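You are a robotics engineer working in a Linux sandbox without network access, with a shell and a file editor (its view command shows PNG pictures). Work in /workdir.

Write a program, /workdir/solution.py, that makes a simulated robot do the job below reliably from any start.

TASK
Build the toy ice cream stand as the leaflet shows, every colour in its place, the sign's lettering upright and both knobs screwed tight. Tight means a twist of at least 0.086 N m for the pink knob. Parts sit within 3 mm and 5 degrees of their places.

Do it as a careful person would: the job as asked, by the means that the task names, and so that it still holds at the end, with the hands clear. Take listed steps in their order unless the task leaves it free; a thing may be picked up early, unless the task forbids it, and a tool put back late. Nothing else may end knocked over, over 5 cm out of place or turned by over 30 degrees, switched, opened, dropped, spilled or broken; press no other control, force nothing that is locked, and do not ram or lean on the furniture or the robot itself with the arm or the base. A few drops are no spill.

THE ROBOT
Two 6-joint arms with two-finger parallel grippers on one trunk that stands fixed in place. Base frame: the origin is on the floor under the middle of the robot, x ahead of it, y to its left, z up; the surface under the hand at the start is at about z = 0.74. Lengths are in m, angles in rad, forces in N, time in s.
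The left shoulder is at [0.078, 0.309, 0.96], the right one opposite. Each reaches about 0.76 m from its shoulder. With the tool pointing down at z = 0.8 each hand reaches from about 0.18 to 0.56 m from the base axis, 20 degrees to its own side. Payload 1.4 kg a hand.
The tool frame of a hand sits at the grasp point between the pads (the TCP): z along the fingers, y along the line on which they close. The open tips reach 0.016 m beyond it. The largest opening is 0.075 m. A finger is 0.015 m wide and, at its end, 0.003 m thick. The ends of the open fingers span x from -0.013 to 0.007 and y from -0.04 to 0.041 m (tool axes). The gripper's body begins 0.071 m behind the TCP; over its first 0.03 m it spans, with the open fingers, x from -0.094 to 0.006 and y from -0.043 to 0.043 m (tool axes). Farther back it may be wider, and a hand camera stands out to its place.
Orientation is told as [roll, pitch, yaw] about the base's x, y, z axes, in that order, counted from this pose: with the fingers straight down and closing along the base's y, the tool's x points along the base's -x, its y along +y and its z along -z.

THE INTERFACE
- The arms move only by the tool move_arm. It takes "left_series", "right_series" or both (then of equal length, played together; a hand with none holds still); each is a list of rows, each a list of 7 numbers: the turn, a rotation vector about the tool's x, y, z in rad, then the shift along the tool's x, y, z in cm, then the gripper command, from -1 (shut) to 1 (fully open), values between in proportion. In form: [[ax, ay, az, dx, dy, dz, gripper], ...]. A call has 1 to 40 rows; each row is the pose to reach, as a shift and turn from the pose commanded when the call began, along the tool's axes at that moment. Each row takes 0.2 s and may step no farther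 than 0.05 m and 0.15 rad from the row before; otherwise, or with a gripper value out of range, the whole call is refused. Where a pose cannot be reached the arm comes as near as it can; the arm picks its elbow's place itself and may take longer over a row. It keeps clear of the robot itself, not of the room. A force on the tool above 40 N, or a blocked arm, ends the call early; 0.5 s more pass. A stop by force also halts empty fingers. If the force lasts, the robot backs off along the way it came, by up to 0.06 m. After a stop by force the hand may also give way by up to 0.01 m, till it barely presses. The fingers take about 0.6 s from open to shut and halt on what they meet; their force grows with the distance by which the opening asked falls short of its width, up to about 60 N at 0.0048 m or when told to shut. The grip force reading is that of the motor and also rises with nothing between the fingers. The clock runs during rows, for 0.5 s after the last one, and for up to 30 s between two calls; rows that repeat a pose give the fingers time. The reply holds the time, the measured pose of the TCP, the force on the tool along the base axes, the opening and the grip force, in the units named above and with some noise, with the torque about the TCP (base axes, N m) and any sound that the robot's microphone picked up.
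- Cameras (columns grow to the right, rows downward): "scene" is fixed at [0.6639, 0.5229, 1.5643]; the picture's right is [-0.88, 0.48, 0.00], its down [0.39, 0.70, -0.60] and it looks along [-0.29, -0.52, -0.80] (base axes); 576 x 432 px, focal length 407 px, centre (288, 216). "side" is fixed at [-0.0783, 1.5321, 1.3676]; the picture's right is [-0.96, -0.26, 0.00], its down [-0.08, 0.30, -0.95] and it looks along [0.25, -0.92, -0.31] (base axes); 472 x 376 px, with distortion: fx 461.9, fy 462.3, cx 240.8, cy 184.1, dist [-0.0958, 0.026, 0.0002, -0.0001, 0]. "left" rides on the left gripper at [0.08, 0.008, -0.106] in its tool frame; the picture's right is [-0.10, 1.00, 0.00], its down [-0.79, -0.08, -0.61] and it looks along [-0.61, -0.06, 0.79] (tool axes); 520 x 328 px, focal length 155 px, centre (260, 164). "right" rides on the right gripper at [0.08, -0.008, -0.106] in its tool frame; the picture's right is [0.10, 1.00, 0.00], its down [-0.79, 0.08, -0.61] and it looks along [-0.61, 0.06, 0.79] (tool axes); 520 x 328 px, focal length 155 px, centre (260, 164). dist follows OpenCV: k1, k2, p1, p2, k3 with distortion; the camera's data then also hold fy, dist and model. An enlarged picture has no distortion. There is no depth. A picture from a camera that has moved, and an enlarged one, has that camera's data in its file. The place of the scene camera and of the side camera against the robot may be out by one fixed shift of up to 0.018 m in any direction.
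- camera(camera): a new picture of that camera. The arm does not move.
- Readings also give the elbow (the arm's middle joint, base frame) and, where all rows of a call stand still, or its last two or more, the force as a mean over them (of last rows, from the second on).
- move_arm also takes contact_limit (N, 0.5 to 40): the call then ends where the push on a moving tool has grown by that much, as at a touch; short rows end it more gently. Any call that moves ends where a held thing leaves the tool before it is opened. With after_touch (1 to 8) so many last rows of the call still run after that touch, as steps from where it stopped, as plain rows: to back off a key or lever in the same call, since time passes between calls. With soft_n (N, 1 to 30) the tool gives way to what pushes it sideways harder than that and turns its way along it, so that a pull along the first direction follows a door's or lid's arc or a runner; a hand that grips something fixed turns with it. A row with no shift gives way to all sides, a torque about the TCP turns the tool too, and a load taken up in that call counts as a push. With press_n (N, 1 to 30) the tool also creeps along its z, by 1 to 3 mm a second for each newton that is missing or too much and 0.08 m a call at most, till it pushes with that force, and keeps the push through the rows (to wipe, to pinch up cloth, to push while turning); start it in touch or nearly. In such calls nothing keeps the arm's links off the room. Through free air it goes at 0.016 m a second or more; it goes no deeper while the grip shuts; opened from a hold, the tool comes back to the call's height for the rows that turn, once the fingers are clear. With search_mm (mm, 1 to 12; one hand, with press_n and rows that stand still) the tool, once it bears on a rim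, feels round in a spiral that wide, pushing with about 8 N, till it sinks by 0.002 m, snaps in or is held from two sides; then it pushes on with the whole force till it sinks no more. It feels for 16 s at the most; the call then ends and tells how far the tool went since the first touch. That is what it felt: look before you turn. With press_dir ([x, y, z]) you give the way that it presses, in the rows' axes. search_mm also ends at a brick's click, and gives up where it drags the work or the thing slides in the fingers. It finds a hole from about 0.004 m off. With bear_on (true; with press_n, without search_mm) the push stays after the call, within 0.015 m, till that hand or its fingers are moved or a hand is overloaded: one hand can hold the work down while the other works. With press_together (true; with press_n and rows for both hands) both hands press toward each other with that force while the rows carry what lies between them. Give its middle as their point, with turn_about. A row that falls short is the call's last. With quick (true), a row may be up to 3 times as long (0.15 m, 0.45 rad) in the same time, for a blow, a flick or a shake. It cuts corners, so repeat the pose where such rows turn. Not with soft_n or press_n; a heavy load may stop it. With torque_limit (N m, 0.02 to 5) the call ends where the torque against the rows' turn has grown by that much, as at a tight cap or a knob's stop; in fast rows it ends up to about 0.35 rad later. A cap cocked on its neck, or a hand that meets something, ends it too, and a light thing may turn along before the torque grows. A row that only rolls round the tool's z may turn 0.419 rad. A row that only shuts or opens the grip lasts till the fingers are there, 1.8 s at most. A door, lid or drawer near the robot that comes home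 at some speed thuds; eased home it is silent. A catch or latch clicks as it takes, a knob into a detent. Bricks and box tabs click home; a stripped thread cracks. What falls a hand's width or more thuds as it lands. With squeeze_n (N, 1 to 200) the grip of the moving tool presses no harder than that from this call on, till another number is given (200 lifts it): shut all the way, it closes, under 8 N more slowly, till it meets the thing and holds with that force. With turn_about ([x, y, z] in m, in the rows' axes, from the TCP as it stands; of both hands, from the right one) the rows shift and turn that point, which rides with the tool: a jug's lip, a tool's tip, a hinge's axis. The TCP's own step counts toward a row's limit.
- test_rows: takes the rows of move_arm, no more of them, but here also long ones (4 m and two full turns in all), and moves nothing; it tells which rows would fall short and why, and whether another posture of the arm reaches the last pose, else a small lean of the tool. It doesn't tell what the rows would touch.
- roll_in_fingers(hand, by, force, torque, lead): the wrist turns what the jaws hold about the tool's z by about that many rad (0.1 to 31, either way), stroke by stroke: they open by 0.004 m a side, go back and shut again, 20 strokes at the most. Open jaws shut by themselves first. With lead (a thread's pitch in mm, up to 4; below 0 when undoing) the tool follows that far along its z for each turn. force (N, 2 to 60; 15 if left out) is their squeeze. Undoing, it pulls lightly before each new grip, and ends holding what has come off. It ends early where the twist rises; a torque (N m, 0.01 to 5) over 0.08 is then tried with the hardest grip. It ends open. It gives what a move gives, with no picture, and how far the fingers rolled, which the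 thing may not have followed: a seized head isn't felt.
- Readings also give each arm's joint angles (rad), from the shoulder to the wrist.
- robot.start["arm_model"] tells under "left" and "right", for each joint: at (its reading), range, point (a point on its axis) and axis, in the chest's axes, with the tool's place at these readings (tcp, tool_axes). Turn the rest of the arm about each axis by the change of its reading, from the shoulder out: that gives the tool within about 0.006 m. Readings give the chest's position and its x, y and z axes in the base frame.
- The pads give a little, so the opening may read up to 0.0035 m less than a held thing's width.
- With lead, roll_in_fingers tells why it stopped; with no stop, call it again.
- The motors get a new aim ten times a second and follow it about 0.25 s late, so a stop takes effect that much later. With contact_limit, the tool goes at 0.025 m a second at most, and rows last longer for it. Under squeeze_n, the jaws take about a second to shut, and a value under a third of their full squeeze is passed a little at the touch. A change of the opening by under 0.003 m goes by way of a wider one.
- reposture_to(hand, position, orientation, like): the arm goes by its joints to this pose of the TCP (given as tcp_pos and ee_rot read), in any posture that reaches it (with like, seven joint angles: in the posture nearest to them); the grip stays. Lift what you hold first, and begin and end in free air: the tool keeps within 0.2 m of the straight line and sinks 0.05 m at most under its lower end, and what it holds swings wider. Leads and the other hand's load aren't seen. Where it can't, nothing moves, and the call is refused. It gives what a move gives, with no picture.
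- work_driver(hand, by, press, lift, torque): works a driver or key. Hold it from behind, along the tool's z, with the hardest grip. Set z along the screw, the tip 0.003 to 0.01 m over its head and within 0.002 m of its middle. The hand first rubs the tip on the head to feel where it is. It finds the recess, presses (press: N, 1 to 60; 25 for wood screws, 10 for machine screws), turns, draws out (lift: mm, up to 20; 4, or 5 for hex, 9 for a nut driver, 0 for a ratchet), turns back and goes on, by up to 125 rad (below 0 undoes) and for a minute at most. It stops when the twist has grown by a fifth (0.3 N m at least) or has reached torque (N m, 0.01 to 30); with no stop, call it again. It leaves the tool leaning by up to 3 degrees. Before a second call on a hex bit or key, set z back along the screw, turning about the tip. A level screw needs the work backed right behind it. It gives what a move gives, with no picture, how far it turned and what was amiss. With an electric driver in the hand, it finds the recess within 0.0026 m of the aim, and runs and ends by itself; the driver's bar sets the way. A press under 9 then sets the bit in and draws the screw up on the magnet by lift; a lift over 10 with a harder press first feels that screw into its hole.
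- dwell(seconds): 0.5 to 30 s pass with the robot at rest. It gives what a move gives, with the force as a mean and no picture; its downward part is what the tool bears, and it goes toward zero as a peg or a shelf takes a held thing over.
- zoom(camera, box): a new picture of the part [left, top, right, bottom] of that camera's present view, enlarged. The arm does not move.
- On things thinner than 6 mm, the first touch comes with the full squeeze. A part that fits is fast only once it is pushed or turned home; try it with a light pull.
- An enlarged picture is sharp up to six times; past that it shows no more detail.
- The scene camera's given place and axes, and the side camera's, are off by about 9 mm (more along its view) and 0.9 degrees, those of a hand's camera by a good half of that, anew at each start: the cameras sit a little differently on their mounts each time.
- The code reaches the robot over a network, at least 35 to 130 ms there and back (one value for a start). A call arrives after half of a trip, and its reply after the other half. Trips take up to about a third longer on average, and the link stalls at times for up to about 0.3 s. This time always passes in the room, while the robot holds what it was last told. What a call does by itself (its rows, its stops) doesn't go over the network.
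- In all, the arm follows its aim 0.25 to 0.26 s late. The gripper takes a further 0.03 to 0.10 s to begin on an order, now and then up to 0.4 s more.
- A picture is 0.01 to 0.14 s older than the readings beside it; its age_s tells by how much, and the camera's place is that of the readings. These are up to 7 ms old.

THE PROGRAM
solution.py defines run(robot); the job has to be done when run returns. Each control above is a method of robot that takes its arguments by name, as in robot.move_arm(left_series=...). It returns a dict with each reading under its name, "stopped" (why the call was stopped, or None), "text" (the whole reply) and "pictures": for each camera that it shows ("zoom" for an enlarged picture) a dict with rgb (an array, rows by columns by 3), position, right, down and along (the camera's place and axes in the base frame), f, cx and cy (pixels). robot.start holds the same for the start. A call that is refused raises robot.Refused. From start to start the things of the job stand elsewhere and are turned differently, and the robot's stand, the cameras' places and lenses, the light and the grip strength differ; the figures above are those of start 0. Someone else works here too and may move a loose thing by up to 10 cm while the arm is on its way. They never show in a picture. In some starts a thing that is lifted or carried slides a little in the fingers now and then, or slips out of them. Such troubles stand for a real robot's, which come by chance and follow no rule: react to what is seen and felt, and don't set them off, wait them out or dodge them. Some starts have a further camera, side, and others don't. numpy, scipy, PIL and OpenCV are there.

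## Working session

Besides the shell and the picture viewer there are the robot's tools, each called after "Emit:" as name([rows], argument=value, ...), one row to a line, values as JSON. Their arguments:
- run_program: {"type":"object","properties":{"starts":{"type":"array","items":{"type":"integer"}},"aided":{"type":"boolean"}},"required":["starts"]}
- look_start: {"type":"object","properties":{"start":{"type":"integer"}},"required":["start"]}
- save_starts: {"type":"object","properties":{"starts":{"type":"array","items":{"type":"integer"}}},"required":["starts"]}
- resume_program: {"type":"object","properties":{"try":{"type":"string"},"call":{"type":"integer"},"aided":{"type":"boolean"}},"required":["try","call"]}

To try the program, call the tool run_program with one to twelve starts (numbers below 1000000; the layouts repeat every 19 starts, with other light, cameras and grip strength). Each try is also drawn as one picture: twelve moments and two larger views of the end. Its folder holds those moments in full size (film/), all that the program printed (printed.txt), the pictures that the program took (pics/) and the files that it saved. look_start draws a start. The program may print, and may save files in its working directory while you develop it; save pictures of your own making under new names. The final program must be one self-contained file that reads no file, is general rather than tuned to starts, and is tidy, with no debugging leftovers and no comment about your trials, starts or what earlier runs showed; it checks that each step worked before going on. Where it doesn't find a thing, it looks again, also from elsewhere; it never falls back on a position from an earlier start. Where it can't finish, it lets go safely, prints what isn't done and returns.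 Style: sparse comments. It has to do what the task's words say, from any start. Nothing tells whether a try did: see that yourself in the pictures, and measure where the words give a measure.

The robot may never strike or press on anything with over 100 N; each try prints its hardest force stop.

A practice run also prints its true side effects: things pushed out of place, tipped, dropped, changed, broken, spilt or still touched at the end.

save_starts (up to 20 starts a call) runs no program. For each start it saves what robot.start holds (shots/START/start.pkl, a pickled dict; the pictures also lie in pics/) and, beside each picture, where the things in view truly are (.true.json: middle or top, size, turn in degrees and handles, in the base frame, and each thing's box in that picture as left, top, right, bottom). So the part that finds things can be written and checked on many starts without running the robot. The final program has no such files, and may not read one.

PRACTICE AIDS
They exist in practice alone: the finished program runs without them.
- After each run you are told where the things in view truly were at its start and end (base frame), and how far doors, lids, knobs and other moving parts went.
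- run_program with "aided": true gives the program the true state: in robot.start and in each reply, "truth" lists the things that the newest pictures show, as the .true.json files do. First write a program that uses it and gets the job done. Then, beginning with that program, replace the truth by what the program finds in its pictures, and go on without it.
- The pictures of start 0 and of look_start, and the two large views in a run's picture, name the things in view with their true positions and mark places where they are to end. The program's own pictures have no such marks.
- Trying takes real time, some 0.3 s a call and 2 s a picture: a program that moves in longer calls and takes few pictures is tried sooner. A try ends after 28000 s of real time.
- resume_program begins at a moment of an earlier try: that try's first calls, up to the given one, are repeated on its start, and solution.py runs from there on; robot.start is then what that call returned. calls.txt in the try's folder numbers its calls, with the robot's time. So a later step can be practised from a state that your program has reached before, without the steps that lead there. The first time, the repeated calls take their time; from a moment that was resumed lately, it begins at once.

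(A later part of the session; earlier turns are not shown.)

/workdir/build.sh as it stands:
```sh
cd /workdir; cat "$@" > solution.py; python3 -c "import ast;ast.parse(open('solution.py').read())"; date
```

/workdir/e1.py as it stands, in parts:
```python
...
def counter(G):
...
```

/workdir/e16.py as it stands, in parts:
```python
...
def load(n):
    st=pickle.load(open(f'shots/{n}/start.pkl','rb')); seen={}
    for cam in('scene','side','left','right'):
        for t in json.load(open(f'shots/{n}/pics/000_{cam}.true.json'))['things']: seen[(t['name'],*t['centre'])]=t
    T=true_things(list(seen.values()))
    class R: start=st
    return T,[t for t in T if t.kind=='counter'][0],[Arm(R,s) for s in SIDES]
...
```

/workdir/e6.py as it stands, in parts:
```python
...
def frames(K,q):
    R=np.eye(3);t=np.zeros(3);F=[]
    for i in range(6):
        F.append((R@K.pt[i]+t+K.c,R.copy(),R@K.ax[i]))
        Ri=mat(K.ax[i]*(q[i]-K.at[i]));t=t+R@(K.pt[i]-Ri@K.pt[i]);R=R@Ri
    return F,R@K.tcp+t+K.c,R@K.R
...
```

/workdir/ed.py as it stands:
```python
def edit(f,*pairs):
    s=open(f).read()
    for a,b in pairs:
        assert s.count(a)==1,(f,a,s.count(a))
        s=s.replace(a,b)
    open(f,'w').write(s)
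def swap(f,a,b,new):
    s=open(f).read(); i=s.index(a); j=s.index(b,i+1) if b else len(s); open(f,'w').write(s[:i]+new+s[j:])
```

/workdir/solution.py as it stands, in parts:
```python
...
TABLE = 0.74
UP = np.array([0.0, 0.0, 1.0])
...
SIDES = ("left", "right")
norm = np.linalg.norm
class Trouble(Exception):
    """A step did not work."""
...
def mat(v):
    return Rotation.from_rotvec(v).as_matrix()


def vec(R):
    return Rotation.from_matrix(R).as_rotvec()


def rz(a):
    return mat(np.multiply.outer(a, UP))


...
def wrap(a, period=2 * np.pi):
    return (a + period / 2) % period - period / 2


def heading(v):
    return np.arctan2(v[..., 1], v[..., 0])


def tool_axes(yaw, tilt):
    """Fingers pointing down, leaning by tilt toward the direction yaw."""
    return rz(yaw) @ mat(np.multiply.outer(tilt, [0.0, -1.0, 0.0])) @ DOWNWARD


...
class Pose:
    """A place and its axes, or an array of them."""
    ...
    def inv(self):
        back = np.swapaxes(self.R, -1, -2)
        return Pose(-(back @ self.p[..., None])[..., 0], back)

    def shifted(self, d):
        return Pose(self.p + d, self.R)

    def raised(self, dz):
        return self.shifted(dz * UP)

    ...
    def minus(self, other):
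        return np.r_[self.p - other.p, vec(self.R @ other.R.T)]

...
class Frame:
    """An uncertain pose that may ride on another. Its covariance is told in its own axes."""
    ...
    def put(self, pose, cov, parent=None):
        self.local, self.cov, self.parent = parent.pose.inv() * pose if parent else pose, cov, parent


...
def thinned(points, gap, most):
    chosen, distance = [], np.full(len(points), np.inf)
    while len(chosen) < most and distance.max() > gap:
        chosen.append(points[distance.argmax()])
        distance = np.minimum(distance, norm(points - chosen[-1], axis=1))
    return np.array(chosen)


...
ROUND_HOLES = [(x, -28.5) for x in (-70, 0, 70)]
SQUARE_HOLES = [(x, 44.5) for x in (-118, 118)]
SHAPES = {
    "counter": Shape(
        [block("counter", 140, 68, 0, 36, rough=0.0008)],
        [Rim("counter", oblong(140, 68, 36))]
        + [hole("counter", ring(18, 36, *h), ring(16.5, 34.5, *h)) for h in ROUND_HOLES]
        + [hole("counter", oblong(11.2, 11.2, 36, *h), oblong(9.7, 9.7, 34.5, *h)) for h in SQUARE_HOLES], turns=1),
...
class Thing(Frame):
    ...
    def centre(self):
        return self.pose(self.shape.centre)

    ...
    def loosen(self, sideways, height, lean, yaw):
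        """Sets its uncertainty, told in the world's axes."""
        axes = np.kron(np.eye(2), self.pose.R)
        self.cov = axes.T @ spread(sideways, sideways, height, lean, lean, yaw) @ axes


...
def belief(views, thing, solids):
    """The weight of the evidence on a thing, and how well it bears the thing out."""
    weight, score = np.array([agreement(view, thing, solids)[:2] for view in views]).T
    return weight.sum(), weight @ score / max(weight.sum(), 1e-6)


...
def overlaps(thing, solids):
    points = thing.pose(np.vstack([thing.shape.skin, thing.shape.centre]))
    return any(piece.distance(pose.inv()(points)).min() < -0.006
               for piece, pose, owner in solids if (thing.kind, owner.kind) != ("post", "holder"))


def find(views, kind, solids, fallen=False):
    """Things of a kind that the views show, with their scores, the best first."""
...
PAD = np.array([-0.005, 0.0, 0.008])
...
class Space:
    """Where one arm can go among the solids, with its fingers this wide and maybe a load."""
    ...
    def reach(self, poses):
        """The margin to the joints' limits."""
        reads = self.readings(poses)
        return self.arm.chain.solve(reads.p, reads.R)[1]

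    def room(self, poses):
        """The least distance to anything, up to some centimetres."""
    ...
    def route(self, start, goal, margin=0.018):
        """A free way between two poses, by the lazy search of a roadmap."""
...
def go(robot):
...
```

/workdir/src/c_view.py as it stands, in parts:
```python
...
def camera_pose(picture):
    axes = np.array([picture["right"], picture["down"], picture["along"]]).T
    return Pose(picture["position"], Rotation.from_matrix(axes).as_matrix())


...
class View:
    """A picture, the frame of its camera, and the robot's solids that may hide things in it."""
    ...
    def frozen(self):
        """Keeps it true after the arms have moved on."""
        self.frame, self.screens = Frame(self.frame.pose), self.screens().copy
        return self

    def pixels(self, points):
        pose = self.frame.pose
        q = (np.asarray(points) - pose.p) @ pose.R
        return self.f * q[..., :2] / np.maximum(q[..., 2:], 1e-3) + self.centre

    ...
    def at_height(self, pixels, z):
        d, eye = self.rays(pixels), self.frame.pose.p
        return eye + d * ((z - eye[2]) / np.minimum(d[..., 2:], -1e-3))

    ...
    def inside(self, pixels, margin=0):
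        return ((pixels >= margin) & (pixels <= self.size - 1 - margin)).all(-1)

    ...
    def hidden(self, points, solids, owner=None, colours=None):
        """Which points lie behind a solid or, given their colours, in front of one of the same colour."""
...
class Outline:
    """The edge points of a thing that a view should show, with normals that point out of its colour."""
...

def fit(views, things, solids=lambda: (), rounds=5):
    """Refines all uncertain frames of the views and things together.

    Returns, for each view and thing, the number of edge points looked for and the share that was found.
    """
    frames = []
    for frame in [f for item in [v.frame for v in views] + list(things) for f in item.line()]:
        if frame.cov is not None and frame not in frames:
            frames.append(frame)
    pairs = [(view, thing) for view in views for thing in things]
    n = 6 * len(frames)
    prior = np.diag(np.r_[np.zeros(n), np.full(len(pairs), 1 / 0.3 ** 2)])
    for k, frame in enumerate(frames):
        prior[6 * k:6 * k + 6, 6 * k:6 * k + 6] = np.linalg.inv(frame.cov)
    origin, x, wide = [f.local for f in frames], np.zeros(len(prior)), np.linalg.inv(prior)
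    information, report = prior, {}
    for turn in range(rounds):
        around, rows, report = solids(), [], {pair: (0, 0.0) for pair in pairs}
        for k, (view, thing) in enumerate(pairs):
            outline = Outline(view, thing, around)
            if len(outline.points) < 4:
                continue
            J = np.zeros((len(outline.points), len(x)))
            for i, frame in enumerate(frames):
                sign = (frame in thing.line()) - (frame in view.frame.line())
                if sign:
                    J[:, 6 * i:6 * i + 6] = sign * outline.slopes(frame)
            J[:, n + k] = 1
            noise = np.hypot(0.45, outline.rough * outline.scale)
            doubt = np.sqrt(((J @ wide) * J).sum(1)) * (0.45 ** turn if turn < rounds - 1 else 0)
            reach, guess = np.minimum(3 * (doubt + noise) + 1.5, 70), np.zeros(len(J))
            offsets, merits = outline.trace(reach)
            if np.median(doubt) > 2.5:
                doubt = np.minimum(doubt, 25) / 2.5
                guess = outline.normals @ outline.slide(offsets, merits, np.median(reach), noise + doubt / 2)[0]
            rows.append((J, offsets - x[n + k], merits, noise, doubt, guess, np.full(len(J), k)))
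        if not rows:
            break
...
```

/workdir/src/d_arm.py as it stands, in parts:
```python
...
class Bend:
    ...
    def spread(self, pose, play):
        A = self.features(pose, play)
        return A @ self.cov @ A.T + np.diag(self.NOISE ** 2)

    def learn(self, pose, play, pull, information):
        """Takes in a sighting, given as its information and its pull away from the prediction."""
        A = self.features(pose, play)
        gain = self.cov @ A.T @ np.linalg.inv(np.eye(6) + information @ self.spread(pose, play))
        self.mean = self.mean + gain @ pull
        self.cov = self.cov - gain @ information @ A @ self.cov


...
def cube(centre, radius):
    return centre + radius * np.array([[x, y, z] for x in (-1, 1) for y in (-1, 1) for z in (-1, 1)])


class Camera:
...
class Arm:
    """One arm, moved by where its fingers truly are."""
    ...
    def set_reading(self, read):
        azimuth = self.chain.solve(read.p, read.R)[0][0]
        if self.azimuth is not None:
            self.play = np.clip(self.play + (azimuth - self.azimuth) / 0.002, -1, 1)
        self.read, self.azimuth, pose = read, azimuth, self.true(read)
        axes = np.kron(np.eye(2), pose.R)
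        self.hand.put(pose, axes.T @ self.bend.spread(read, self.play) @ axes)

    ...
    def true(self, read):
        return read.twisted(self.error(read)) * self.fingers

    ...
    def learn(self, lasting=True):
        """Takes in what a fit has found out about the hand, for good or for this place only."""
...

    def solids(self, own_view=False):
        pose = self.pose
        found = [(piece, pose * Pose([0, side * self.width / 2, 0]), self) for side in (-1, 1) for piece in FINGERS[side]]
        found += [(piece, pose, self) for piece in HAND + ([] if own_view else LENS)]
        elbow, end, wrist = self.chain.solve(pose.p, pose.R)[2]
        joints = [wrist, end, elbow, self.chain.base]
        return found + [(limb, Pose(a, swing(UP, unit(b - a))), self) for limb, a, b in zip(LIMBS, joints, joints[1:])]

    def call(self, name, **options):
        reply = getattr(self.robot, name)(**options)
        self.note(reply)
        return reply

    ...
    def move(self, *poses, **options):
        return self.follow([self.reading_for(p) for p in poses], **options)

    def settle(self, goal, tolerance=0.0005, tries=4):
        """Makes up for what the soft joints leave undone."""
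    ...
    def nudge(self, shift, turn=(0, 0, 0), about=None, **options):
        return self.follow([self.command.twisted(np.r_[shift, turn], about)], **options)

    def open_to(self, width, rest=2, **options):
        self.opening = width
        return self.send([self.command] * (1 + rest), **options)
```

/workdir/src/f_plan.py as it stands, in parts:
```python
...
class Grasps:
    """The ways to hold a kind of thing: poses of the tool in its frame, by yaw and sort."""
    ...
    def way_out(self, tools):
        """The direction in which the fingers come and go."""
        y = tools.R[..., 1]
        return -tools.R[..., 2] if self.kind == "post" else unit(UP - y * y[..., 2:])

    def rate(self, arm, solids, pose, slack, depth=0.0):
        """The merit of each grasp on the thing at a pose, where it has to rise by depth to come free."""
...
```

```bash
cd /workdir; python3 - <<'EOF'
exec(open('ed.py').read())
edit('src/c_view.py',
('def fit(views, things, solids=lambda: (), rounds=5):','def fit(views, things, solids=list, rounds=5, start=None, search=1.0):'),
('''    information, report = prior, {}
    for turn in range(rounds):
''','''    information, report = prior, {}
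    for frame, pose in (start or {}).items():
        k, change = frames.index(frame), frame.local.inv() * pose
        x[6 * k:6 * k + 6], frame.local = np.r_[change.p, vec(change.R)], pose
    for turn in range(rounds):
'''),
("(0.45 ** turn if turn < rounds - 1 else 0)","(search * 0.45 ** turn if turn < rounds - 1 else 0)"),
('''together.

    Returns''','''together, maybe from given starting poses.

    Returns'''))
edit('src/d_arm.py',('''    def solids(self, own_view=False):
        pose = self.pose
''','''    def solids(self, own_view=False, pose=None):
        pose = pose or self.pose
'''))
EOF
cat > src/g_scene.py <<'EOF'


# ---------------------------------------------------------------- the scene

PARTS = {"sign": 1, "post": 2, "blue": 1, "purple": 1, "green": 1, "pink": 1, "yellow": 1, "brown": 1,
         "cherry": 1, "toffee": 1, "knob": 2, "cone": 3, "swirl": 1}
ORIGIN = Pose(np.zeros(3))


class Scene:
    """The arms, the cameras, and what is known of the things on the table."""

    def __init__(self, robot):
        self.arms = [Arm(robot, side) for side in SIDES]
        self.fixed = [Camera(robot, name) for name in ("scene", "side") if name in robot.start["pictures"]]
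        self.things, self.counter = [], None
        self.calibrated = []

    def solids(self, *without):
        return [solid for thing in self.things if thing not in without for solid in thing.solids()]

    def obstacles(self, arm, *without):
        return self.solids(arm.held, *without) + [s for other in self.arms if other is not arm for s in other.solids()]

    def view(self, camera, points, most=6.0):
        picture = camera.take(points, most)
        robot_debug.keep(camera.name, picture, self)  #dbg
        for arm in self.arms:
            if arm.camera is camera:
                arm.set_reading(camera_pose(picture) * arm.mount.inv())
        return View(picture, camera.frame, lambda: [s for arm in self.arms for s in arm.solids(arm.camera is camera)])

    def sees(self, camera, points, *without):
        """The share of these points that a camera has a clear view of."""
        view = View(camera.first, camera.frame)
        blockers = self.solids(*without) + [s for arm in self.arms for s in arm.solids(arm.camera is camera)]
        return (view.inside(view.pixels(points)) & ~view.hidden(points, blockers)).mean()

    def travel(self, arm, goal, margin=0.018):
        space = Space(arm, self.obstacles(arm), max(arm.width, 0 if arm.held else arm.opening), arm.held, TABLE + 0.06)
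        way = space.route(arm.pose, goal, margin)
        arm.residue = np.zeros(6)
        say("travel", arm.side, [w.p for w in way])  #dbg
        stopped = arm.move(*way, rest=1)
        if stopped:
            raise Trouble(stopped)
        if norm(arm.read.minus(arm.command) * [1, 1, 0.5, 0.15, 0.15, 0.15]) > 0.008:
            say("resync", arm.read.minus(arm.command))  #dbg
            arm.command = arm.read
            arm.move(goal, rest=1)

    def choose_parking(self, arm):
        side = -arm.chain.sign
        spots = [Pose([x, y * side, 1.0], tool_axes(yaw * side, 0.1))
                 for x, y, yaw in ((0.24, 0.42, 0.3), (0.19, 0.5, 0.8), (0.11, 0.54, 1.3))]
        grid = np.array([[x, y, TABLE + z] for x in np.arange(0.2, 0.7, 0.04) for y in np.arange(-0.48, 0.45, 0.04)
                         for z in (0, 0.15)])
        view = View(self.fixed[0].first, self.fixed[0].frame)
        arm.parking = min(spots, key=lambda spot: view.hidden(grid, arm.solids(pose=spot)).mean())

    def park(self, arm):
        if norm(arm.pose.p - arm.parking.p) > 0.03:
            self.travel(arm, arm.parking)

    def register(self, camera, frame):
        """Fits an uncertain frame that carries the camera to the counter. Returns the picture's view if that worked."""
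        corners = self.counter.pose(self.counter.shape.vertices)
        local, cov, rng, best = frame.local, frame.cov, np.random.default_rng(0), (0, None)
        doubt = np.sqrt(np.diag(cov)[:3].max()) + np.sqrt(np.diag(cov)[3:].max()) * norm(corners[0] - frame.pose.p)
        view = self.view(camera, (corners[:, None] + cube(0, 0.005 + 1.2 * doubt)).reshape(-1, 3))
        local, cov = frame.local, frame.cov
        for k in range(12):
            x = rng.multivariate_normal(np.zeros(6), cov) * (k > 0)
            count, share = fit([view], [self.counter], self.solids, 6, {frame: local * Pose(x[:3], mat(x[3:]))})[view, self.counter]
            best = max(best, (share * min(1, count / 120), frame.local), key=lambda b: b[0])
            frame.local, frame.cov = local, cov
            if best[0] > 0.72:
                break
        say("register", camera.name, k, "%.2f" % best[0], "doubt %.4f" % doubt)  #dbg
        if best[0] < 0.5:
            return None
        if doubt > 0.012:
            frame.local = best[1]
            view = self.view(camera, corners)
            frame.local, frame.cov = local, cov
        fit([view], [self.counter], self.solids, 3, {frame: best[1]}, min(1, 0.002 / doubt))
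        return view

    def calibrate(self, arm):
        view = self.register(arm.camera, arm.hand)
        if view:
            say("  hand off", arm.side, arm.pose.minus(arm.true(arm.read)) * 1000)  #dbg
            arm.learn()
        return view

    def find_fingers(self, arm):
        """Measures where the fingers are against the hand's camera."""
        frame = Frame(ORIGIN, spread(0.005, 0.005, 0.005, 0.008, 0.008, 0.008))
        views, tips, report = [], [], {}
        for width in (0.03, 0.07):
            arm.open_to(width)
            tips = [Thing(f"tip{side}", Pose([0, side * arm.width / 2, 0]), None, frame) for side in (-1, 1)]
            view = self.view(arm.camera, arm.pose(cube(0, 1) * [0.015, width / 2 + 0.012, 0.018]))
            view.frame, view.screens = Frame(arm.camera.frame.local), list
            report = fit([view], tips, rounds=7)
            say("fingers", arm.side, frame.local.minus(ORIGIN) * 1000, list(report.values()))  #dbg
        if min(share for _, share in report.values()) < 0.4:
            return False
        arm.fingers = arm.fingers * frame.local
        arm.camera.frame.local = arm.fingers.inv() * arm.mount
        arm.set_reading(arm.read)
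        return True

    def viewpoints(self, arm, point, heights, most):
        """Free and varied poses of a hand from which its camera sees a point."""
        rng, n = np.random.default_rng(len(self.things)), 400
        yaw = heading(point - arm.chain.base) + rng.uniform(-0.7, 0.7, n)
        p = point * [1, 1, 0] - rz(yaw)[..., 0] * rng.uniform(0, 0.14, (n, 1)) + np.outer(rng.uniform(*heights, n), UP)
        poses = Pose(p, tool_axes(yaw + rng.uniform(-0.2, 0.2, n), rng.uniform(0.1, 0.7, n)))
        space = Space(arm, self.obstacles(arm), 0.075, arm.held, TABLE + 0.06)
        poses = poses[space.reach(poses) > 0.15]
        poses = poses[space.room(poses) > 0.028] if len(poses.p) else poses
        if not len(poses.p):
            return []
        marks = np.c_[poses.p, 0.1 * poses.R.reshape(-1, 9)]
        return [poses[(marks == mark).all(1).argmax()] for mark in thinned(marks, 0.02, most)]

    def find_counter(self):
        area = np.array([[x, y, TABLE] for x in (0.2, 0.7) for y in (-0.35, 0.35)])
        for camera in self.fixed[:1] + [arm.camera for arm in self.arms] + self.fixed[1:]:
            rated = []
            for _, found in find([self.view(camera, area)], "counter", [])[:2]:
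                view = self.view(camera, found.pose(found.shape.vertices * [1.15, 1.3, 1]))
                for turn in (0, np.pi):
                    thing = Thing("counter", found.pose * Pose([0, 0, 0], rz(turn)))
                    thing.loosen(0.01, 0.015, 0.025, 0.04)
                    fit([view.frozen()], [thing], rounds=6)
                    rated.append((belief([view], thing, [])[1], thing))
                score, thing = max(rated, key=lambda r: r[0])
                say("counter", camera.name, [round(r[0], 2) for r in rated], thing.pose.p, thing.pose.yaw)  #dbg
                if score > 0.4:
                    place = view.at_height(view.pixels(thing.pose.p), TABLE)
                    self.counter = Thing("counter", Pose(place, rz(thing.pose.yaw)))
                    self.things.append(self.counter)
                    return
        raise Trouble("the counter was not found")

    def prepare(self):
        for arm in self.arms:
            self.choose_parking(arm)
            arm.move(Pose([*arm.pose.p[:2] * [0.9, 1], 1.0], arm.pose.R), arm.parking, rest=1)
        self.find_counter()
        for camera in self.fixed:
            if self.register(camera, camera.frame):
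                self.calibrated.append(camera)
                camera.frame.cov = None
        self.survey()
        for arm in self.arms:
            for pose in self.viewpoints(arm, self.counter.centre, (0.85, 0.93), 3):
                self.travel(arm, pose, 0.025)
                self.calibrate(arm)
                if not arm.fingers.p.any():
                    self.find_fingers(arm)
            self.park(arm)

    def overview(self):
        """Close pictures of the whole table from the fixed cameras."""
        tiles = [cube(0, 1) * [0.25, 0.19, 0.02] + [0.44, y, TABLE + 0.02] for y in (-0.32, 0, 0.3)]
        return [self.view(camera, tile).frozen() for camera in self.calibrated for tile in tiles]

    def look_from(self, arm, x, y, yaw, tilt):
        """A picture of the table from high above it."""
        side = -arm.chain.sign
        arm.residue = np.zeros(6)
        arm.move(Pose([x, y * side, 1.03], tool_axes(yaw * side, tilt)), rest=1)
        if not self.calibrate(arm):
            return []
        return [self.view(arm.camera, cube(0, 1) * [0.2, 0.27, 0.02] + [0.43, 0.2 * side, TABLE]).frozen()]

    def survey(self):
        views = self.overview()
        for arm in self.arms:
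            for spot in ((0.27, 0.3, -0.3, 0.1), (0.33, 0.15, -0.15, 0.15), (0.42, 0.32, 0.0, 0.3)):
                views += self.look_from(arm, *spot)
            arm.move(arm.parking)
        self.recognise(views)

    def recognise(self, views):
        for kind, count in PARTS.items():
            for score, thing in find(views, kind, self.solids()):
                if score > 0.25 and sum(t.kind == kind for t in self.things) < count and not overlaps(thing, self.solids()):
                    self.things.append(thing)

    def look(self, arm, points, things, fixed_too=True, wide=False):
        """Fits the hand and these things to fresh pictures. Returns the share of each thing's outline that was found."""
        views = [self.view(arm.camera, points)]
        if wide:
            views.append(self.view(arm.camera, self.counter.pose(self.counter.shape.vertices)))
        for camera in self.calibrated * fixed_too:
            if self.sees(camera, points.mean(0) + (points - points.mean(0)) / 2, *things) > 0.2:
                views.append(self.view(camera, points))
                views[-1].frame = Frame(ORIGIN, spread(0.0015, 0.0015, 0.002, 0.0005, 0.0005, 0.001), camera.frame)
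        report = fit(views, things, self.solids)
        robot_debug.draw(views, things, self)  #dbg
        found = {}
        for thing in things:
            count, share = np.array([report[view, thing] for view in views]).T
            found[thing] = count @ share / (count.sum() + 5)
        say("  look", " ".join(f"{t.kind}:{found[t]:.2f}" + str([report[v, t][0] for v in views]) for t in things), "hand", arm.pose.minus(arm.true(arm.read)) * 1000)  #dbg
        return found
EOF
cat > src/h_work.py <<'EOF'


# ---------------------------------------------------------------- the work

SQUEEZE = 50


class Seat:
    """A place of the leaflet: where a part goes, how deep it slides in, and the seats that bear it."""

    def __init__(self, kind, x, y, z, depth, *bearers):
        self.kind, self.local, self.depth, self.bearers = kind, Pose(np.array([x, y, z]) / 1000), depth / 1000, bearers
        self.thing = None

    def pose(self, counter):
        """Right over what bears it, as that truly stands."""
        pose = counter.pose * self.local
        if not self.bearers:
            return pose
        tips = np.array([seat.thing.pose(seat.thing.shape.height * UP) for seat in self.bearers])
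        turn = rz(heading(tips[1] - tips[0])) if len(tips) > 1 else pose.R
        return Pose([*tips.mean(0)[:2], pose.p[2]], turn)


def leaflet():
    """The seats in the order of the leaflet's steps."""
    seats = [Seat("cone", *hole, 18, 18) for hole in ROUND_HOLES]
    for row, z in ((("pink", "yellow", "blue"), 74), (("brown", "green", "purple"), 108), (("swirl", "cherry", "toffee"), 142)):
        seats += [Seat(kind, *hole, z, 11, below) for kind, hole, below in zip(row, ROUND_HOLES, seats[-3:])]
    posts = [Seat("post", *hole, 18, 18) for hole in SQUARE_HOLES]
    knobs = [Seat("knob", *hole, 214, 16, post) for hole, post in zip(SQUARE_HOLES, posts)]
    return seats + posts + [Seat("sign", 0, SQUARE_HOLES[0][1], 174, 56, *posts)] + knobs


class Builder(Scene):
    def __init__(self, robot):
        super().__init__(robot)
        self.seats = leaflet()

    def loose(self):
        fixed = [self.counter] + [seat.thing for seat in self.seats]
        return [thing for thing in self.things if thing not in fixed and thing.kind in PARTS]

    def near(self, point, radius):
        return [thing for thing in self.things if thing.kind in [*PARTS, "counter"]
                and norm(thing.pose(thing.shape.skin) - point, axis=1).min() < radius]

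    # ------------------------------------------------------------ choosing

    def rate_pick(self, arm, grasps, thing, pose):
        solids = self.solids(thing) + Thing(thing.kind, pose).solids()
        return grasps.rate(arm, solids, pose, 0.014 if thing.kind == "sign" else 0.02, 0.016 * (thing.kind == "post"))

    def rate_place(self, arm, grasps, thing, pose, depth):
        return grasps.rate(arm, self.solids(thing), pose, 0.012, depth).max(0) - grasps.cost

    def choose(self, seat):
        """The arm, the thing and the grasp that serve best to fill a seat."""
        grasps, best = Grasps(seat.kind), (-np.inf,)
        for arm in self.arms:
            for thing in self.loose():
                if thing.kind == seat.kind:
                    merit = self.rate_pick(arm, grasps, thing, thing.pose)
                    if np.isfinite(merit).any():
                        merit = merit + self.rate_place(arm, grasps, thing, seat.pose(self.counter), seat.depth)
                        k = np.unravel_index(merit.argmax(), merit.shape)
                        best = max(best, (merit[k], arm, thing, grasps, k), key=lambda b: b[0])
        if best[0] == -np.inf:
            raise Trouble(f"no way to bring the {seat.kind}")
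        say("choose", seat.kind, best[1].side, "%.1f" % best[0], best[4], "tilt", np.degrees(np.pi - grasps.poses[best[4]].lean).round())  #dbg
        return best[1:]

    # ------------------------------------------------------------ taking and putting

    def pick(self, arm, thing, grasps, k):
        grasp, width = grasps.poses[k], grasps.width[k[1]]
        out = grasps.way_out(thing.pose * grasp)
        for other in self.arms:
            if other is not arm:
                self.park(other)
        arm.opening = min(width + (0.014 if thing.kind == "sign" else 0.02), 0.075)
        self.travel(arm, (thing.pose * grasp).shifted(0.05 * out))
        for gap in (0.022, 0.0):
            for other in self.near(thing.centre, 0.08):
                if other in self.loose():
                    other.loosen(0.003, 0.0003, 0.003, 0.02)
            found = self.look(arm, cube(arm.pose.p - 0.03 * out, 0.04), self.near(thing.centre, 0.08), fixed_too=gap > 0)
            if found[thing] < 0.4:
                raise Trouble(f"the {thing.kind} is not where it was")
            arm.learn(lasting=False)
            check(thing)  #dbg
            if arm.move((thing.pose * grasp).shifted(gap * out), step=0.012, contact_limit=12):
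                raise Trouble(f"the fingers met something at the {thing.kind}")
        arm.settle(thing.pose * grasp, 0.001, 2)
        local = arm.pose.inv() * thing.pose
        say("  at grasp", arm.pose.minus(thing.pose * grasp) * 1000)  #dbg
        arm.open_to(0, squeeze_n=SQUEEZE)
        say("  width", arm.width, width)  #dbg
        if abs(arm.width - width + 0.001) > 0.006:
            raise Trouble(f"the fingers missed the {thing.kind}")
        local.p[1] -= local(grasp(PAD))[1]
        arm.held, thing.local, thing.parent = thing, local, arm.hand
        stopped = arm.move(arm.pose.shifted(0.03 * out * (thing.kind != "post") + 0.03 * UP * (thing.kind == "post")),
                           step=0.015)
        if stopped:
            raise Trouble(stopped)

    def hover_look(self, arm, seat, slid, wide):
        thing = arm.held
        thing.cov = spread(*[0.001 * slid] * 3, *[0.015 * slid] * 3)
        pose = seat.pose(self.counter)
        things = [thing] + [t for t in self.near(pose.p, 0.13) if t is not thing and t not in self.loose()]
        for other in things[1:]:
            if other is not self.counter:
                other.loosen(0.0004, 0.0003, 0.003, 0.005)
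        points = np.vstack([thing.pose(thing.shape.skin), cube(pose.p + seat.depth * UP, 0.03)])
        found = self.look(arm, points, things, wide=wide)
        arm.learn(lasting=found.get(self.counter, 0) > 0.6)
        check(thing)  #dbg
        return found[thing]

    def place(self, arm, seat):
        thing, depth = arm.held, seat.depth
        turns = Pose(np.zeros(3), rz(Grasps(seat.kind).yaws))

        def over(height, turn):
            return seat.pose(self.counter).raised(height) * turn * thing.local.inv()

        space = Space(arm, self.obstacles(arm), arm.width + 0.012)
        tools = over(0, Pose(np.zeros((len(turns.R), 3)), turns.R))
        merit = space.merit(tools, [0 * UP, depth * UP, (depth + 0.015) * UP], 0.0)
        if merit.max() == -np.inf:
            raise Trouble(f"no way to set the {thing.kind} as it is held")
        turn = Pose(np.zeros(3), turns.R[merit.argmax()])
        self.travel(arm, over(depth + 0.022, turn))
        self.hover_look(arm, seat, 3, True)
        for attempt in range(5):
            arm.move(over(depth + 0.006, turn), step=0.01, rest=1)
            arm.settle(over(depth + 0.006, turn))
            self.hover_look(arm, seat, 1, False)
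            arm.settle(over(depth + 0.005, turn), 0.0004)
            say("  aim", (thing.pose.minus(seat.pose(self.counter) * turn)) * 1000)  #dbg
            stopped = self.lower(arm, seat, turn)
            height = thing.pose.p[2] - seat.pose(self.counter).p[2]
            say("  down", bool(stopped), "height %.1f" % (height * 1000), arm.force)  #dbg
            check(thing)  #dbg
            if self.home(arm, seat, height):
                return
            arm.nudge((depth + 0.008 - height) * UP, step=0.01)
        raise Trouble(f"the {thing.kind} does not go in")

    def lower(self, arm, seat, turn):
        height = arm.held.pose.p[2] - seat.pose(self.counter).p[2]
        return arm.nudge(-(height + 0.004) * UP, contact_limit=8)

    def home(self, arm, seat, height):
        return height < 0.004

    def release(self, arm, out):
        thing = arm.held
        thing.put(thing.pose, None, self.counter)
        arm.held = None
        arm.open_to(arm.width + 0.013)
        arm.move(arm.pose.shifted(0.045 * out), step=0.015)

    def fill(self, seat):
        arm, thing, grasps, k = self.choose(seat)
        self.pick(arm, thing, grasps, k)
        self.place(arm, seat)
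        self.release(arm, grasps.way_out(arm.pose))
        self.confirm(arm, seat, thing)

    def confirm(self, arm, seat, thing):
        pose = seat.pose(self.counter)
        turn = np.round((thing.pose.yaw - pose.yaw) / (np.pi / 2)) * np.pi / 2
        thing.put(pose * Pose(np.zeros(3), rz(turn)), None, self.counter)
        thing.loosen(0.001, 0.002, 0.01, 0.02)
        things = [t for t in self.near(pose.p, 0.1) if t not in self.loose() or t is thing]
        found = self.look(arm, np.vstack([thing.pose(thing.shape.skin), cube(pose.p, 0.03)]), things)
        say("  confirm", thing.pose.minus(pose) * 1000)  #dbg
        check(thing)  #dbg
        seat.thing = thing
EOF
cat > src/x_dev.py <<'EOF'


import pickle, time, sys, traceback, os
D = np.radians
KIND={'toy ice cream counter':'counter','toy cone':'cone','toy cream swirl':'swirl','toy cherry':'cherry','toy toffee stick':'toffee','green post':'post','ice cream sign':'sign',**{c+' toy scoop':c for c in 'pink yellow blue brown green purple'.split()}}
class Spy:
    """Logs every call."""
    def __init__(s, robot):
        global robot_debug
        robot_debug = s
        s.r = robot; s.start = robot.start; s.Refused = robot.Refused; s.log = []; s.truth = {}; s.n = 0; s.t = 0; s.views = []; s.scene = None; s.nd = 0
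        s.take(robot.start); s.f = open('dbg.txt', 'w'); s.t0 = time.time()
    def take(s, r):
        if r.get('truth'): s.last = r['truth']; s.truth_n = s.n
    def __getattr__(s, name):
        if name.startswith('__') or name == 'last': raise AttributeError(name)
        def f(**k):
            r = getattr(s.r, name)(**k); s.n += 1
            s.t = r.get('time_s', s.t); s.take(r)
            s.log.append((name, k, {a: b for a, b in r.items() if a != 'pictures'}))
            extra = [l for l in r['text'].split('\n') if not l.startswith(('left', 'right', 'chest', 'time_s', 'taken')) and 'of its own' not in l and 'as much as was asked' not in l]
            if extra: say('   >>', name, ' | '.join(extra)[:400])
            return r
        return f
    def keep(s, name, pic, scene):
        s.scene = scene; P = camera_pose(pic); cam = [c for c in scene.fixed + [a.camera for a in scene.arms] if c.name == name][0]
        s.views.append(dict(cam=name, n=s.n, rgb=cv2.imencode('.jpg', pic['rgb'], [1, 97])[1], p=P.p, R=P.R, f=pic['f'], c=np.array([pic['cx'], pic['cy']]) - .5, truth=getattr(s, 'last', None),
            est=(cam.frame.pose.p, cam.frame.pose.R), arms={a.side: (a.pose.p, a.pose.R, a.width) for a in scene.arms}, things=[(t.kind, t.pose.p, t.pose.R) for t in scene.things]))
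    def draw(s, views, things, scene):
        ims = []
        for v in views:
            im = np.uint8(v.rgb).copy()
            for t in things:
                for p in Outline(v, t, scene.solids(), gap=8).pixels: cv2.circle(im, tuple(np.int32(p * 16)), 13, (0, 255, 0), -1, 16, 4)
            ims.append(cv2.resize(im, (int(im.shape[1] * 328 / im.shape[0]), 328), interpolation=cv2.INTER_AREA))
        cv2.imwrite('L%04d.jpg' % s.n, np.hstack(ims)[:, :, ::-1])
    def save(s):
        pickle.dump((s.log, s.views), open('log.pkl', 'wb'))
def say(*a):
    s = robot_debug
    np.set_printoptions(precision=3 if a and a[0] in ('travel',) else 1 if any(isinstance(x, np.ndarray) and abs(x).max() > 1.2 for x in a) else 4, suppress=True, linewidth=300, legacy='1.25')
    print(f'[{s.n} {s.t:.0f}]', *a, file=s.f, flush=True)
def true_things():
    out = []
    for t in getattr(robot_debug, 'last', []):
        if t['name'] in KIND:
            th = Thing(KIND[t['name']], Pose([*t['centre'][:2], t['centre'][2] - SHAPES[KIND[t['name']]].centre[2]], rz(D(t['yaw'])))); th.tilt = t['tilt']; out.append(th)
    return out
def gauge():
    C = [t for t in true_things() if t.kind == 'counter']
    if C: robot_debug.C = C[0]
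    return robot_debug.scene.counter.pose * robot_debug.C.pose.inv()
def check(thing):
    if not true_things(): return
    G = gauge(); T = [t for t in true_things() if t.kind == thing.kind]
    if T:
        t = min(T, key=lambda t: norm(G(t.centre) - thing.centre))
        say('    truth-est', thing.kind, (G(t.centre) - thing.centre) * 1000, 'tilt', t.tilt, 'est %.1f' % np.degrees(thing.pose.lean), 'dyaw %.1f' % np.degrees(wrap((G * t.pose).yaw - thing.pose.yaw, np.pi / 2)) if thing.shape.turns else '', 'age', robot_debug.n - robot_debug.truth_n)
def aided_recognise(self, views):
    """Truth for all but the knobs."""
    st = robot_debug.start['truth']; robot_debug.last = st; G = gauge()
    for t in true_things():
        if t.kind != 'counter': self.things.append(Thing(t.kind, G * t.pose))
    a, b = [t for t in self.things if t.kind == 'post']
    self.things.append(Thing('holder', Pose([*(a.pose.p + b.pose.p)[:2] / 2, TABLE], rz(heading(b.pose.p - a.pose.p)))))
    f = find(views, 'knob', self.solids()); say('knobs', [(round(s, 2), t.pose.p) for s, t in f[:3]])
    for s, t in f:
        if sum(x.kind == 'knob' for x in self.things) < 2 and not overlaps(t, self.solids()): self.things.append(t)
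def stash(b, name):
    robot = robot_debug; cams = b.fixed + [a.camera for a in b.arms]
    class P(pickle.Pickler):
        def persistent_id(s, o):
            if o is robot: return 'robot'
            if isinstance(o, type) and o.__name__ in globals() and globals()[o.__name__] is o and o.__module__ == Pose.__module__: return 'cls ' + o.__name__
            if isinstance(o, Shape): return 'shape ' + [k for k, v in SHAPES.items() if v is o][0]
    P(open(name + '.pkl', 'wb'), 2).dump(b); say('STASH', name, 'call', robot.n)
def unstash(path):
    class U(pickle.Unpickler):
        def persistent_load(s, i): return robot_debug if i == 'robot' else globals()[i[4:]] if i[0] == 'c' else SHAPES[i[6:]]
    b = U(open(path, 'rb')).load(); robot_debug.scene = b; return b
def guarded(go):
    def run(robot):
        robot = Spy(robot)
        try: go(robot)
        except Exception: say(traceback.format_exc()); print(traceback.format_exc()[-300:])
        finally: robot.save(); say('real %.0f s' % (time.time() - robot.t0))
    return run
EOF
cat > exp.py <<'EOF'
Scene.recognise=aided_recognise
@guarded
def run(robot):
    b=Builder(robot); b.prepare(); stash(b,'prep')
    for i in (0,3,12,13,14):
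        b.fill(b.seats[i]); stash(b,'s%d'%i)
EOF
bash build.sh src/[a-w]_*.py src/x_dev.py exp.py; python3 -m pyflakes solution.py 2>/dev/null | head
```

```text
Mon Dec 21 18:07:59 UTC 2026
```

Emit:
run_program(starts=[7], aided=true)

```text
start 7: the program ran to its end; ended at 231 s after 222 calls; force stops 0; side effects: ices post0 is still touched; picture: runs/014_start7/film.png
truly, at the start (base frame, m): toy ice cream counter middle [0.411, -0.085, 0.758], turned -95.0 degrees; toy cone middle [0.284, 0.148, 0.773], turned -29.0 degrees; pink toy scoop middle [0.354, -0.462, 0.762], turned 80.0 degrees; brown toy scoop middle [0.439, -0.461, 0.762], turned -94.0 degrees; toy cream swirl middle [0.572, 0.09, 0.757], turned 120.0 degrees; toy cone middle [0.624, -0.094, 0.773], turned 30.0 degrees; yellow toy scoop middle [0.475, 0.147, 0.762], turned 15.0 degrees; green toy scoop middle [0.385, 0.151, 0.762], turned -56.0 degrees; toy cherry middle [0.265, -0.296, 0.754], turned -7.0 degrees; toy cone middle [0.256, 0.281, 0.773], turned 35.0 degrees; blue toy scoop middle [0.45, -0.298, 0.762], turned -16.0 degrees; purple toy scoop middle [0.352, 0.265, 0.762], turned 145.0 degrees; toy toffee stick middle [0.351, -0.323, 0.759], turned 168.0 degrees; green post middle [0.583, -0.231, 0.851], turned -63.0 degrees; green post middle [0.609, -0.28, 0.851], turned -63.0 degrees; ice cream sign middle [0.255, -0.101, 0.76], turned -92.0 degrees
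truly, at the end (base frame, m): toy ice cream counter middle [0.411, -0.085, 0.758], turned -95.0 degrees; toy cone middle [0.389, -0.012, 0.791], turned -95.0 degrees; pink toy scoop middle [0.389, -0.012, 0.836], turned 152.0 degrees; brown toy scoop middle [0.439, -0.461, 0.762], turned -94.0 degrees; toy cream swirl middle [0.572, 0.09, 0.757], turned 120.0 degrees; toy cone middle [0.624, -0.094, 0.773], turned 30.0 degrees; yellow toy scoop middle [0.475, 0.147, 0.762], turned 15.0 degrees; green toy scoop middle [0.385, 0.151, 0.762], turned -56.0 degrees; toy cherry middle [0.265, -0.296, 0.754], turned -7.0 degrees; toy cone middle [0.256, 0.281, 0.773], turned 35.0 degrees; blue toy scoop middle [0.45, -0.298, 0.762], turned -16.0 degrees; purple toy scoop middle [0.352, 0.265, 0.762], turned 145.0 degrees; toy toffee stick middle [0.351, -0.323, 0.759], turned 168.0 degrees; green post middle [0.467, 0.029, 0.891], turned -96.0 degrees; green post middle [0.609, -0.28, 0.851], turned -63.0 degrees; ice cream sign middle [0.255, -0.101, 0.76], turned -92.0 degrees
un
    b.fill(b.seats[i]); stash(b,'s%d'%i)
    ~~~~~~^^^^^^^^^^^^
  File "solution.py", line 1415, in fill
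    self.place(arm, seat)
    ~~~~~~~~~~^^^^^^^^^^^
  File "solution.py", line 1396, in place
    raise Trouble(f"the {thing.kind} does not go in")
<run_path>.Trouble: the post does not go in
```

```bash
cd /workdir; cat $(ls -d runs/* | tail -1)/dbg.txt | cut -c1-220 | head -150
```

```text
[4 6] counter scene [0.65, 0.39] [ 0.4175 -0.0954  0.7421] -1.6667286634487501
[5 6] register scene 0 0.99 doubt 0.0164
[7 6] register side 0 0.85 doubt 0.0311
[16 13] register left 0 0.79 doubt 0.0355
[17 13]   hand off left [ 11.4 -12.1  -5.9 -69.6  65.5  37.3]
[20 15] register left 0 0.84 doubt 0.0060
[20 15]   hand off left [-1.1  6.8  5.8  6.1 -4.7 -0.8]
[23 18] register left 0 0.88 doubt 0.0048
[23 18]   hand off left [-3.5 -3.1  0.7 -0.4  1.8 -1.5]
[27 22] register right 0 0.83 doubt 0.0386
[28 22]   hand off right [ -3.  -11.5  12.6 -17.4  28.8 -38.1]
[31 24] register right 0 0.88 doubt 0.0064
[31 24]   hand off right [-3.4 -0.3  0.3 -8.   4.5 -1.3]
[34 26] register right 0 0.99 doubt 0.0054
[34 26]   hand off right [-2.9  4.6 -2.3  2.4  1.6 -1. ]
[36 29] knobs [(0.64, array([ 0.5499, -0.1383,  0.7419])), (0.64, array([ 0.55  , -0.1384,  0.7419])), (0.6, array([0.6131, 0.1397, 0.7419]))]
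[36 29] travel left [array([ 0.364, -0.022,  0.859])]
[38 36] register left 0 0.82 doubt 0.0058
[38 36]   hand off left [-1.4  0.6 -2.9  5.1  1.  -0.9]
[40 38] fingers left [ 3.9  1.5 -1.8 -3.9  3.5  6.1] [(102, 0.7254901960784313), (107, 0.7102803738317757)]
[42 40] fingers left [ 3.4  1.5 -1.5 -1.3 -1.2  5.4] [(94, 0.5319148936170213), (105, 0.5523809523809524)]
[42 40] travel left [array([ 0.417, -0.093,  0.93 ])]
[44 42] register left 0 1.00 doubt 0.0056
[44 42]   hand off left [-4.3  8.6 -1.7  8.7 -1.   3.8]
[44 42] travel left [array([ 0.312, -0.073,  0.916])]
[46 46] register left 0 0.84 doubt 0.0028
[46 46]   hand off left [-0.9 -0.9 -0.1  7.2  0.3 -2.1]
[46 46] travel left [array([0.24, 0.42, 1.  ])]
[47 50] travel right [array([ 0.334, -0.131,  0.859])]
[49 54] register right 0 0.83 doubt 0.0061
[49 54]   hand off right [-2.9 -1.7 -0.9 -2.1 -3.5 -3.2]
[51 55] fingers right [-5.4 -2.4 10.1 -5.4  0.4 -3.2] [(108, 0.7037037037037037), (101, 0.7029702970297029)]
[53 57] fingers right [-5.5 -2.4 10.2 -6.4 -4.1 -6. ] [(93, 0.6021505376344086), (92, 0.5652173913043478)]
[53 57] travel right [array([ 0.415, -0.094,  0.93 ])]
[55 59] register right 0 0.98 doubt 0.0029
[55 59]   hand off right [ 2.1  2.7 -0.5 -0.7  3.2  2.5]
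[55 59] travel right [array([ 0.374, -0.193,  0.916])]
[57 63] register right 0 1.00 doubt 0.0040
[57 63]   hand off right [-3.9 -0.3  0.5 -8.4 -3.2 -3.7]
[57 63] travel right [array([ 0.24, -0.42,  1.  ])]
[58 67] STASH prep call 58
[58 67] choose cone left 4.8 (43, 7) tilt 20.0
[58 67] travel left [array([0.289, 0.146, 0.845])]
[62 80]   look cone:0.83[90, 130, 117] hand [-0.8  0.4  1.4  2.  -0.   0.2]
[62 80]     truth-est cone [0.2347 0.5523 0.0652] tilt 0 est 0.1  age 0
[64 82]   look cone:0.63[101] hand [-0.0614  0.1496  0.8546  0.4873 -0.6159  0.2229]
[64 82]     truth-est cone [0.1892 0.7942 0.1271] tilt 0 est 0.1  age 0
[66 85]   at grasp [-0.1 -0.1  0.5 -0.1 -4.   1.5]
[67 86]   width 0.0424 0.044
[68 88] travel left [array([ 0.386, -0.004,  0.878]), array([ 0.4  , -0.017,  0.854])]
[73 91]   look cone:0.86[79, 59, 50, 92] counter:0.98[152, 294, 213, 284] hand [-0.5  0.2  1.5  7.  -6.   0.3]
[73 91]     truth-est cone [0.7438 0.5099 0.2943] tilt 1 est 1.7  age 0
[80 97]   look cone:0.66[90, 82] counter:0.92[124, 222] hand [ 0.1579  0.2332 -0.2924  0.1178 -0.3668  0.6281]
[80 97]     truth-est cone [ 0.6181  0.0266 -0.4715] tilt 0 est 0.4  age 0
[84 101]   aim [-2.1  0.5 20.3  0.   5.2 -0.6]
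[85 102]   down True height 17.7 [-4.1  3.6 -0.6]
[85 102]     truth-est cone [-2.1  1.4 -0.2] tilt 1 est 0.9  age 0
[92 106]   look cone:0.72[94, 91] counter:0.92[125, 233] hand [-0.2218 -0.1403  0.1811  0.1092  0.2733  0.062 ]
[92 106]     truth-est cone [ 0.7796  0.1223 -0.848 ] tilt 0 est 0.1  age 0
[96 110]   aim [-0.5  0.8 21.1  5.7  3.2 -1.9]
[97 112]   down False height 0.7 [ 1.2 -0.4 -0.8]
[97 112]     truth-est cone [-0.9  2.  -0.2] tilt 0 est 0.3  age 0
[102 114]   look counter:0.88[107, 197, 221] cone:0.85[80, 35, 88] hand [ 0.1 -0.3 -0.3  0.9  1.2 -1.6]
[102 114]   confirm [-0.2 -0.   0.1  0.1 -0.7 -1.3]
[102 114]     truth-est cone [ 0.5565  0.8099 -0.5925] tilt 0 est 0.0  age 0
[102 114] STASH s0 call 102
[102 114] choose pink right 4.2 (21, 26) tilt 20.0
[102 114] travel left [array([0.24, 0.42, 1.  ])]
[103 124] travel right [array([ 0.36 , -0.465,  0.816])]
[107 128]   look pink:0.91[78, 59, 62] brown:0.92[68, 40, 68] hand [ 2.4  0.1 -0.1 -2.  -8.5 -1.9]
[107 128]     truth-est pink [-0.5327  0.3017 -0.1433] tilt 0 est 0.0  age 0
[109 131]   look pink:0.87[82] brown:0.87[71] hand [ 0.1 -0.   0.1 -4.2  5.1  0.5]
[109 131]     truth-est pink [-0.304   0.8536 -0.0773] tilt 0 est 0.0  age 0
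[112 134]   at grasp [ 0.6 -0.5 -0.1 -1.3 -0.9  3.1]
[113 136]   width 0.0437 0.043
[114 137] travel right [array([ 0.378, -0.163,  0.887]), array([ 0.39 , -0.017,  0.874])]
[119 141]   look pink:0.88[94, 46, 60, 81] counter:0.87[268, 309, 166, 213] cone:0.81[53, 34, 53, 88] hand [ 0.6 -1.  -1.1 -0.5 -4.  -4.5]
[119 141]     truth-est pink [ 0.3215 -0.4738 -0.3266] tilt 1 est 0.9  age 0
[127 148]   look pink:0.89[98, 57, 81] counter:0.90[240, 158, 190] cone:0.85[36, 30, 71] hand [-1.   0.6  0.6  0.2 -2.   0.3]
[127 148]     truth-est pink [ 1.3 -0.3 -0.2] tilt 1 est 0.6  age 0
[131 152]   aim [ 0.2  1.  14.3  0.5 -2.7 -0.3]
[132 153]   down False height 0.7 [2.4 3.5 2.7]
[132 153]     truth-est pink [ 0.8284 -0.1284 -0.1515] tilt 1 est 0.3  age 0
[137 157]   look counter:0.94[250, 181, 262] cone:0.84[16, 16, 38] pink:0.98[117, 126, 103] hand [ 0.0758 -0.0559 -0.5884  0.2135 -0.3095 -0.4355]
[137 157]   confirm [    0.1     0.1     0.2    -2.9     3.7 -1566.1]
[137 157]     truth-est pink [ 0.5354  0.6957 -0.6686] tilt 0 est 0.2  age 0
[137 157] STASH s3 call 137
[137 157] choose post right 3.8 (1, 9) tilt 30.0
[137 157] travel right [array([ 0.427, -0.188,  0.96 ]), array([ 0.558, -0.257,  0.933])]
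[141 165]   look post:0.82[134, 87, 93] post:0.88[133, 59, 97] hand [-0.9  0.1 -1.7  1.4 -0.2  0.9]
[141 165]     truth-est post [-1.  -1.4 -0. ] tilt 0 est 0.2 dyaw -1.0 age 0
[143 168]   look post:0.92[136] post:0.95[132] hand [ 0.1489  0.4635  0.5511  0.4775 -0.0522  0.878 ]
[143 168]     truth-est post [ 1.6 -0.1  0.1] tilt 0 est 0.2 dyaw -0.7 age 0
[145 170]   at grasp [-0.1  0.4 -0.9 -3.8  0.1  3.5]
[146 172]   width 0.0173 0.018
[147 173] travel right [array([ 0.498, -0.068,  0.971]), array([0.464, 0.019, 0.941])]
[152 176]   look post:0.91[92, 92, 86, 78] counter:0.91[85, 136, 141, 261] cone:0.73[0, 0, 10, 15] pink:0.96[23, 50, 80, 47] hand [-0.9  0.5 -0.3 -0.9 -2.   3.3]
[152 176]     truth-est post [ 0.5888  0.2805 -0.6683] tilt 1 est 0.5 dyaw -1.5 age 0
[160 182]   look post:0.92[93, 91, 82] counter:0.88[83, 119, 270] cone:0.79[0, 11, 18] pink:0.95[28, 88, 49] hand [ 1.  -1.3 -0.2 -0.3 -0.4 -2. ]
[160 182]     truth-est post [ 0.3711 -0.4381  0.097 ] tilt 0 est 0.1 dyaw -1.3 age 0
[164 187]   aim [-0.6 -1.2 20.5 -4.5  2.1  0.1]
[165 188]   down True height 20.3 [-1.7 -2.3 -0.9]
[165 188]     truth-est post [-0.4187  0.6733  0.6895] tilt 0 est 0.2 dyaw -0.9 age 0
[174 193]   look post:0.92[93, 91, 83] counter:0.89[73, 121, 268] cone:0.82[0, 11, 18] pink:0.95[33, 88, 49] hand [-0.1996 -0.0078 -0.3329  0.3575  0.6601 -0.109 ]
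[174 193]     truth-est post [ 0.7312  0.3178 -0.0245] tilt 0 est 0.1 dyaw -1.0 age 0
[178 197]   aim [-0.6 -0.9 21.5 -1.1  3.3  3.7]
[179 198]   down True height 20.1 [-0.9 -0.8 -1. ]
[179 198]     truth-est post [-0.515   1.1097 -0.0562] tilt 0 est 0.1 dyaw -1.1 age 0
[188 203]   look post:0.91[93, 91, 83] counter:0.89[74, 120, 268] cone:0.79[0, 11, 18] pink:0.95[31, 88, 49] hand [ 0.077   0.1573  0.0194 -0.0796 -0.0367  0.8188]
[188 203]     truth-est post [ 0.1709  0.0369 -0.5268] tilt 0 est 0.1 dyaw -1.2 age 0
[192 208]   aim [-0.1  0.4 24.1  1.5  1.3  1.3]
[193 209]   down True height 19.9 [-1.   0.3 -0.4]
[193 209]     truth-est post [-0.3212 -0.3082  0.077 ] tilt 0 est 0.1 dyaw -1.0 age 0
[202 214]   look post:0.90[94, 91, 82] counter:0.90[76, 122, 266] cone:0.82[0, 11, 18] pink:0.96[30, 88, 49] hand [-0.2257  0.005   0.1684 -0.0274  0.0711  0.7857]
[202 214]     truth-est post [ 0.5306 -0.0067 -0.2687] tilt 0 est 0.3 dyaw -1.4 age 0
[206 219]   aim [ 2.6 -0.1 25.8 -0.6 -7.6 -3.2]
[207 220]   down True height 22.7 [-1.  -0.5 -1. ]
[207 220]     truth-est post [ 0.4316  0.6569 -0.6888] tilt 0 est 0.2 dyaw -1.7 age 0
[216 224]   look post:0.90[93, 90, 83] counter:0.90[82, 126, 268] cone:0.76[0, 11, 18] pink:0.95[30, 88, 49] hand [ 0.234   0.1477  0.009   0.4104 -0.0056 -0.4049]
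[216 224]     truth-est post [0.4553 0.3308 0.2285] tilt 0 est 0.2 dyaw -1.9 age 0
[220 229]   aim [-0.1  0.5 23.4  2.5  1.6  1.7]
[221 230]   down True height 18.9 [-0.8  0.4 -0.9]
[221 230]     truth-est post [-0.714   0.3698 -0.8611] tilt 0 est 0.1 dyaw -1.0 age 0
[222 231] Traceback (most recent call last):
  File "solution.py", line 1512, in run
    try: go(robot)
         ~~^^^^^^^
  File "solution.py", line 1521, in run
    b.fill(b.seats[i]); stash(b,'s%d'%i)
    ~~~~~~^^^^^^^^^^^^
  File "solution.py", line 1415, in fill
    self.place(arm, seat)
    ~~~~~~~~~~^^^^^^^^^^^
  File "solution.py", line 1396, in place
    raise Trouble(f"the {thing.kind} does not go in")
<run_path>.Trouble: the post does not go in

[222 231] real 329 s
```

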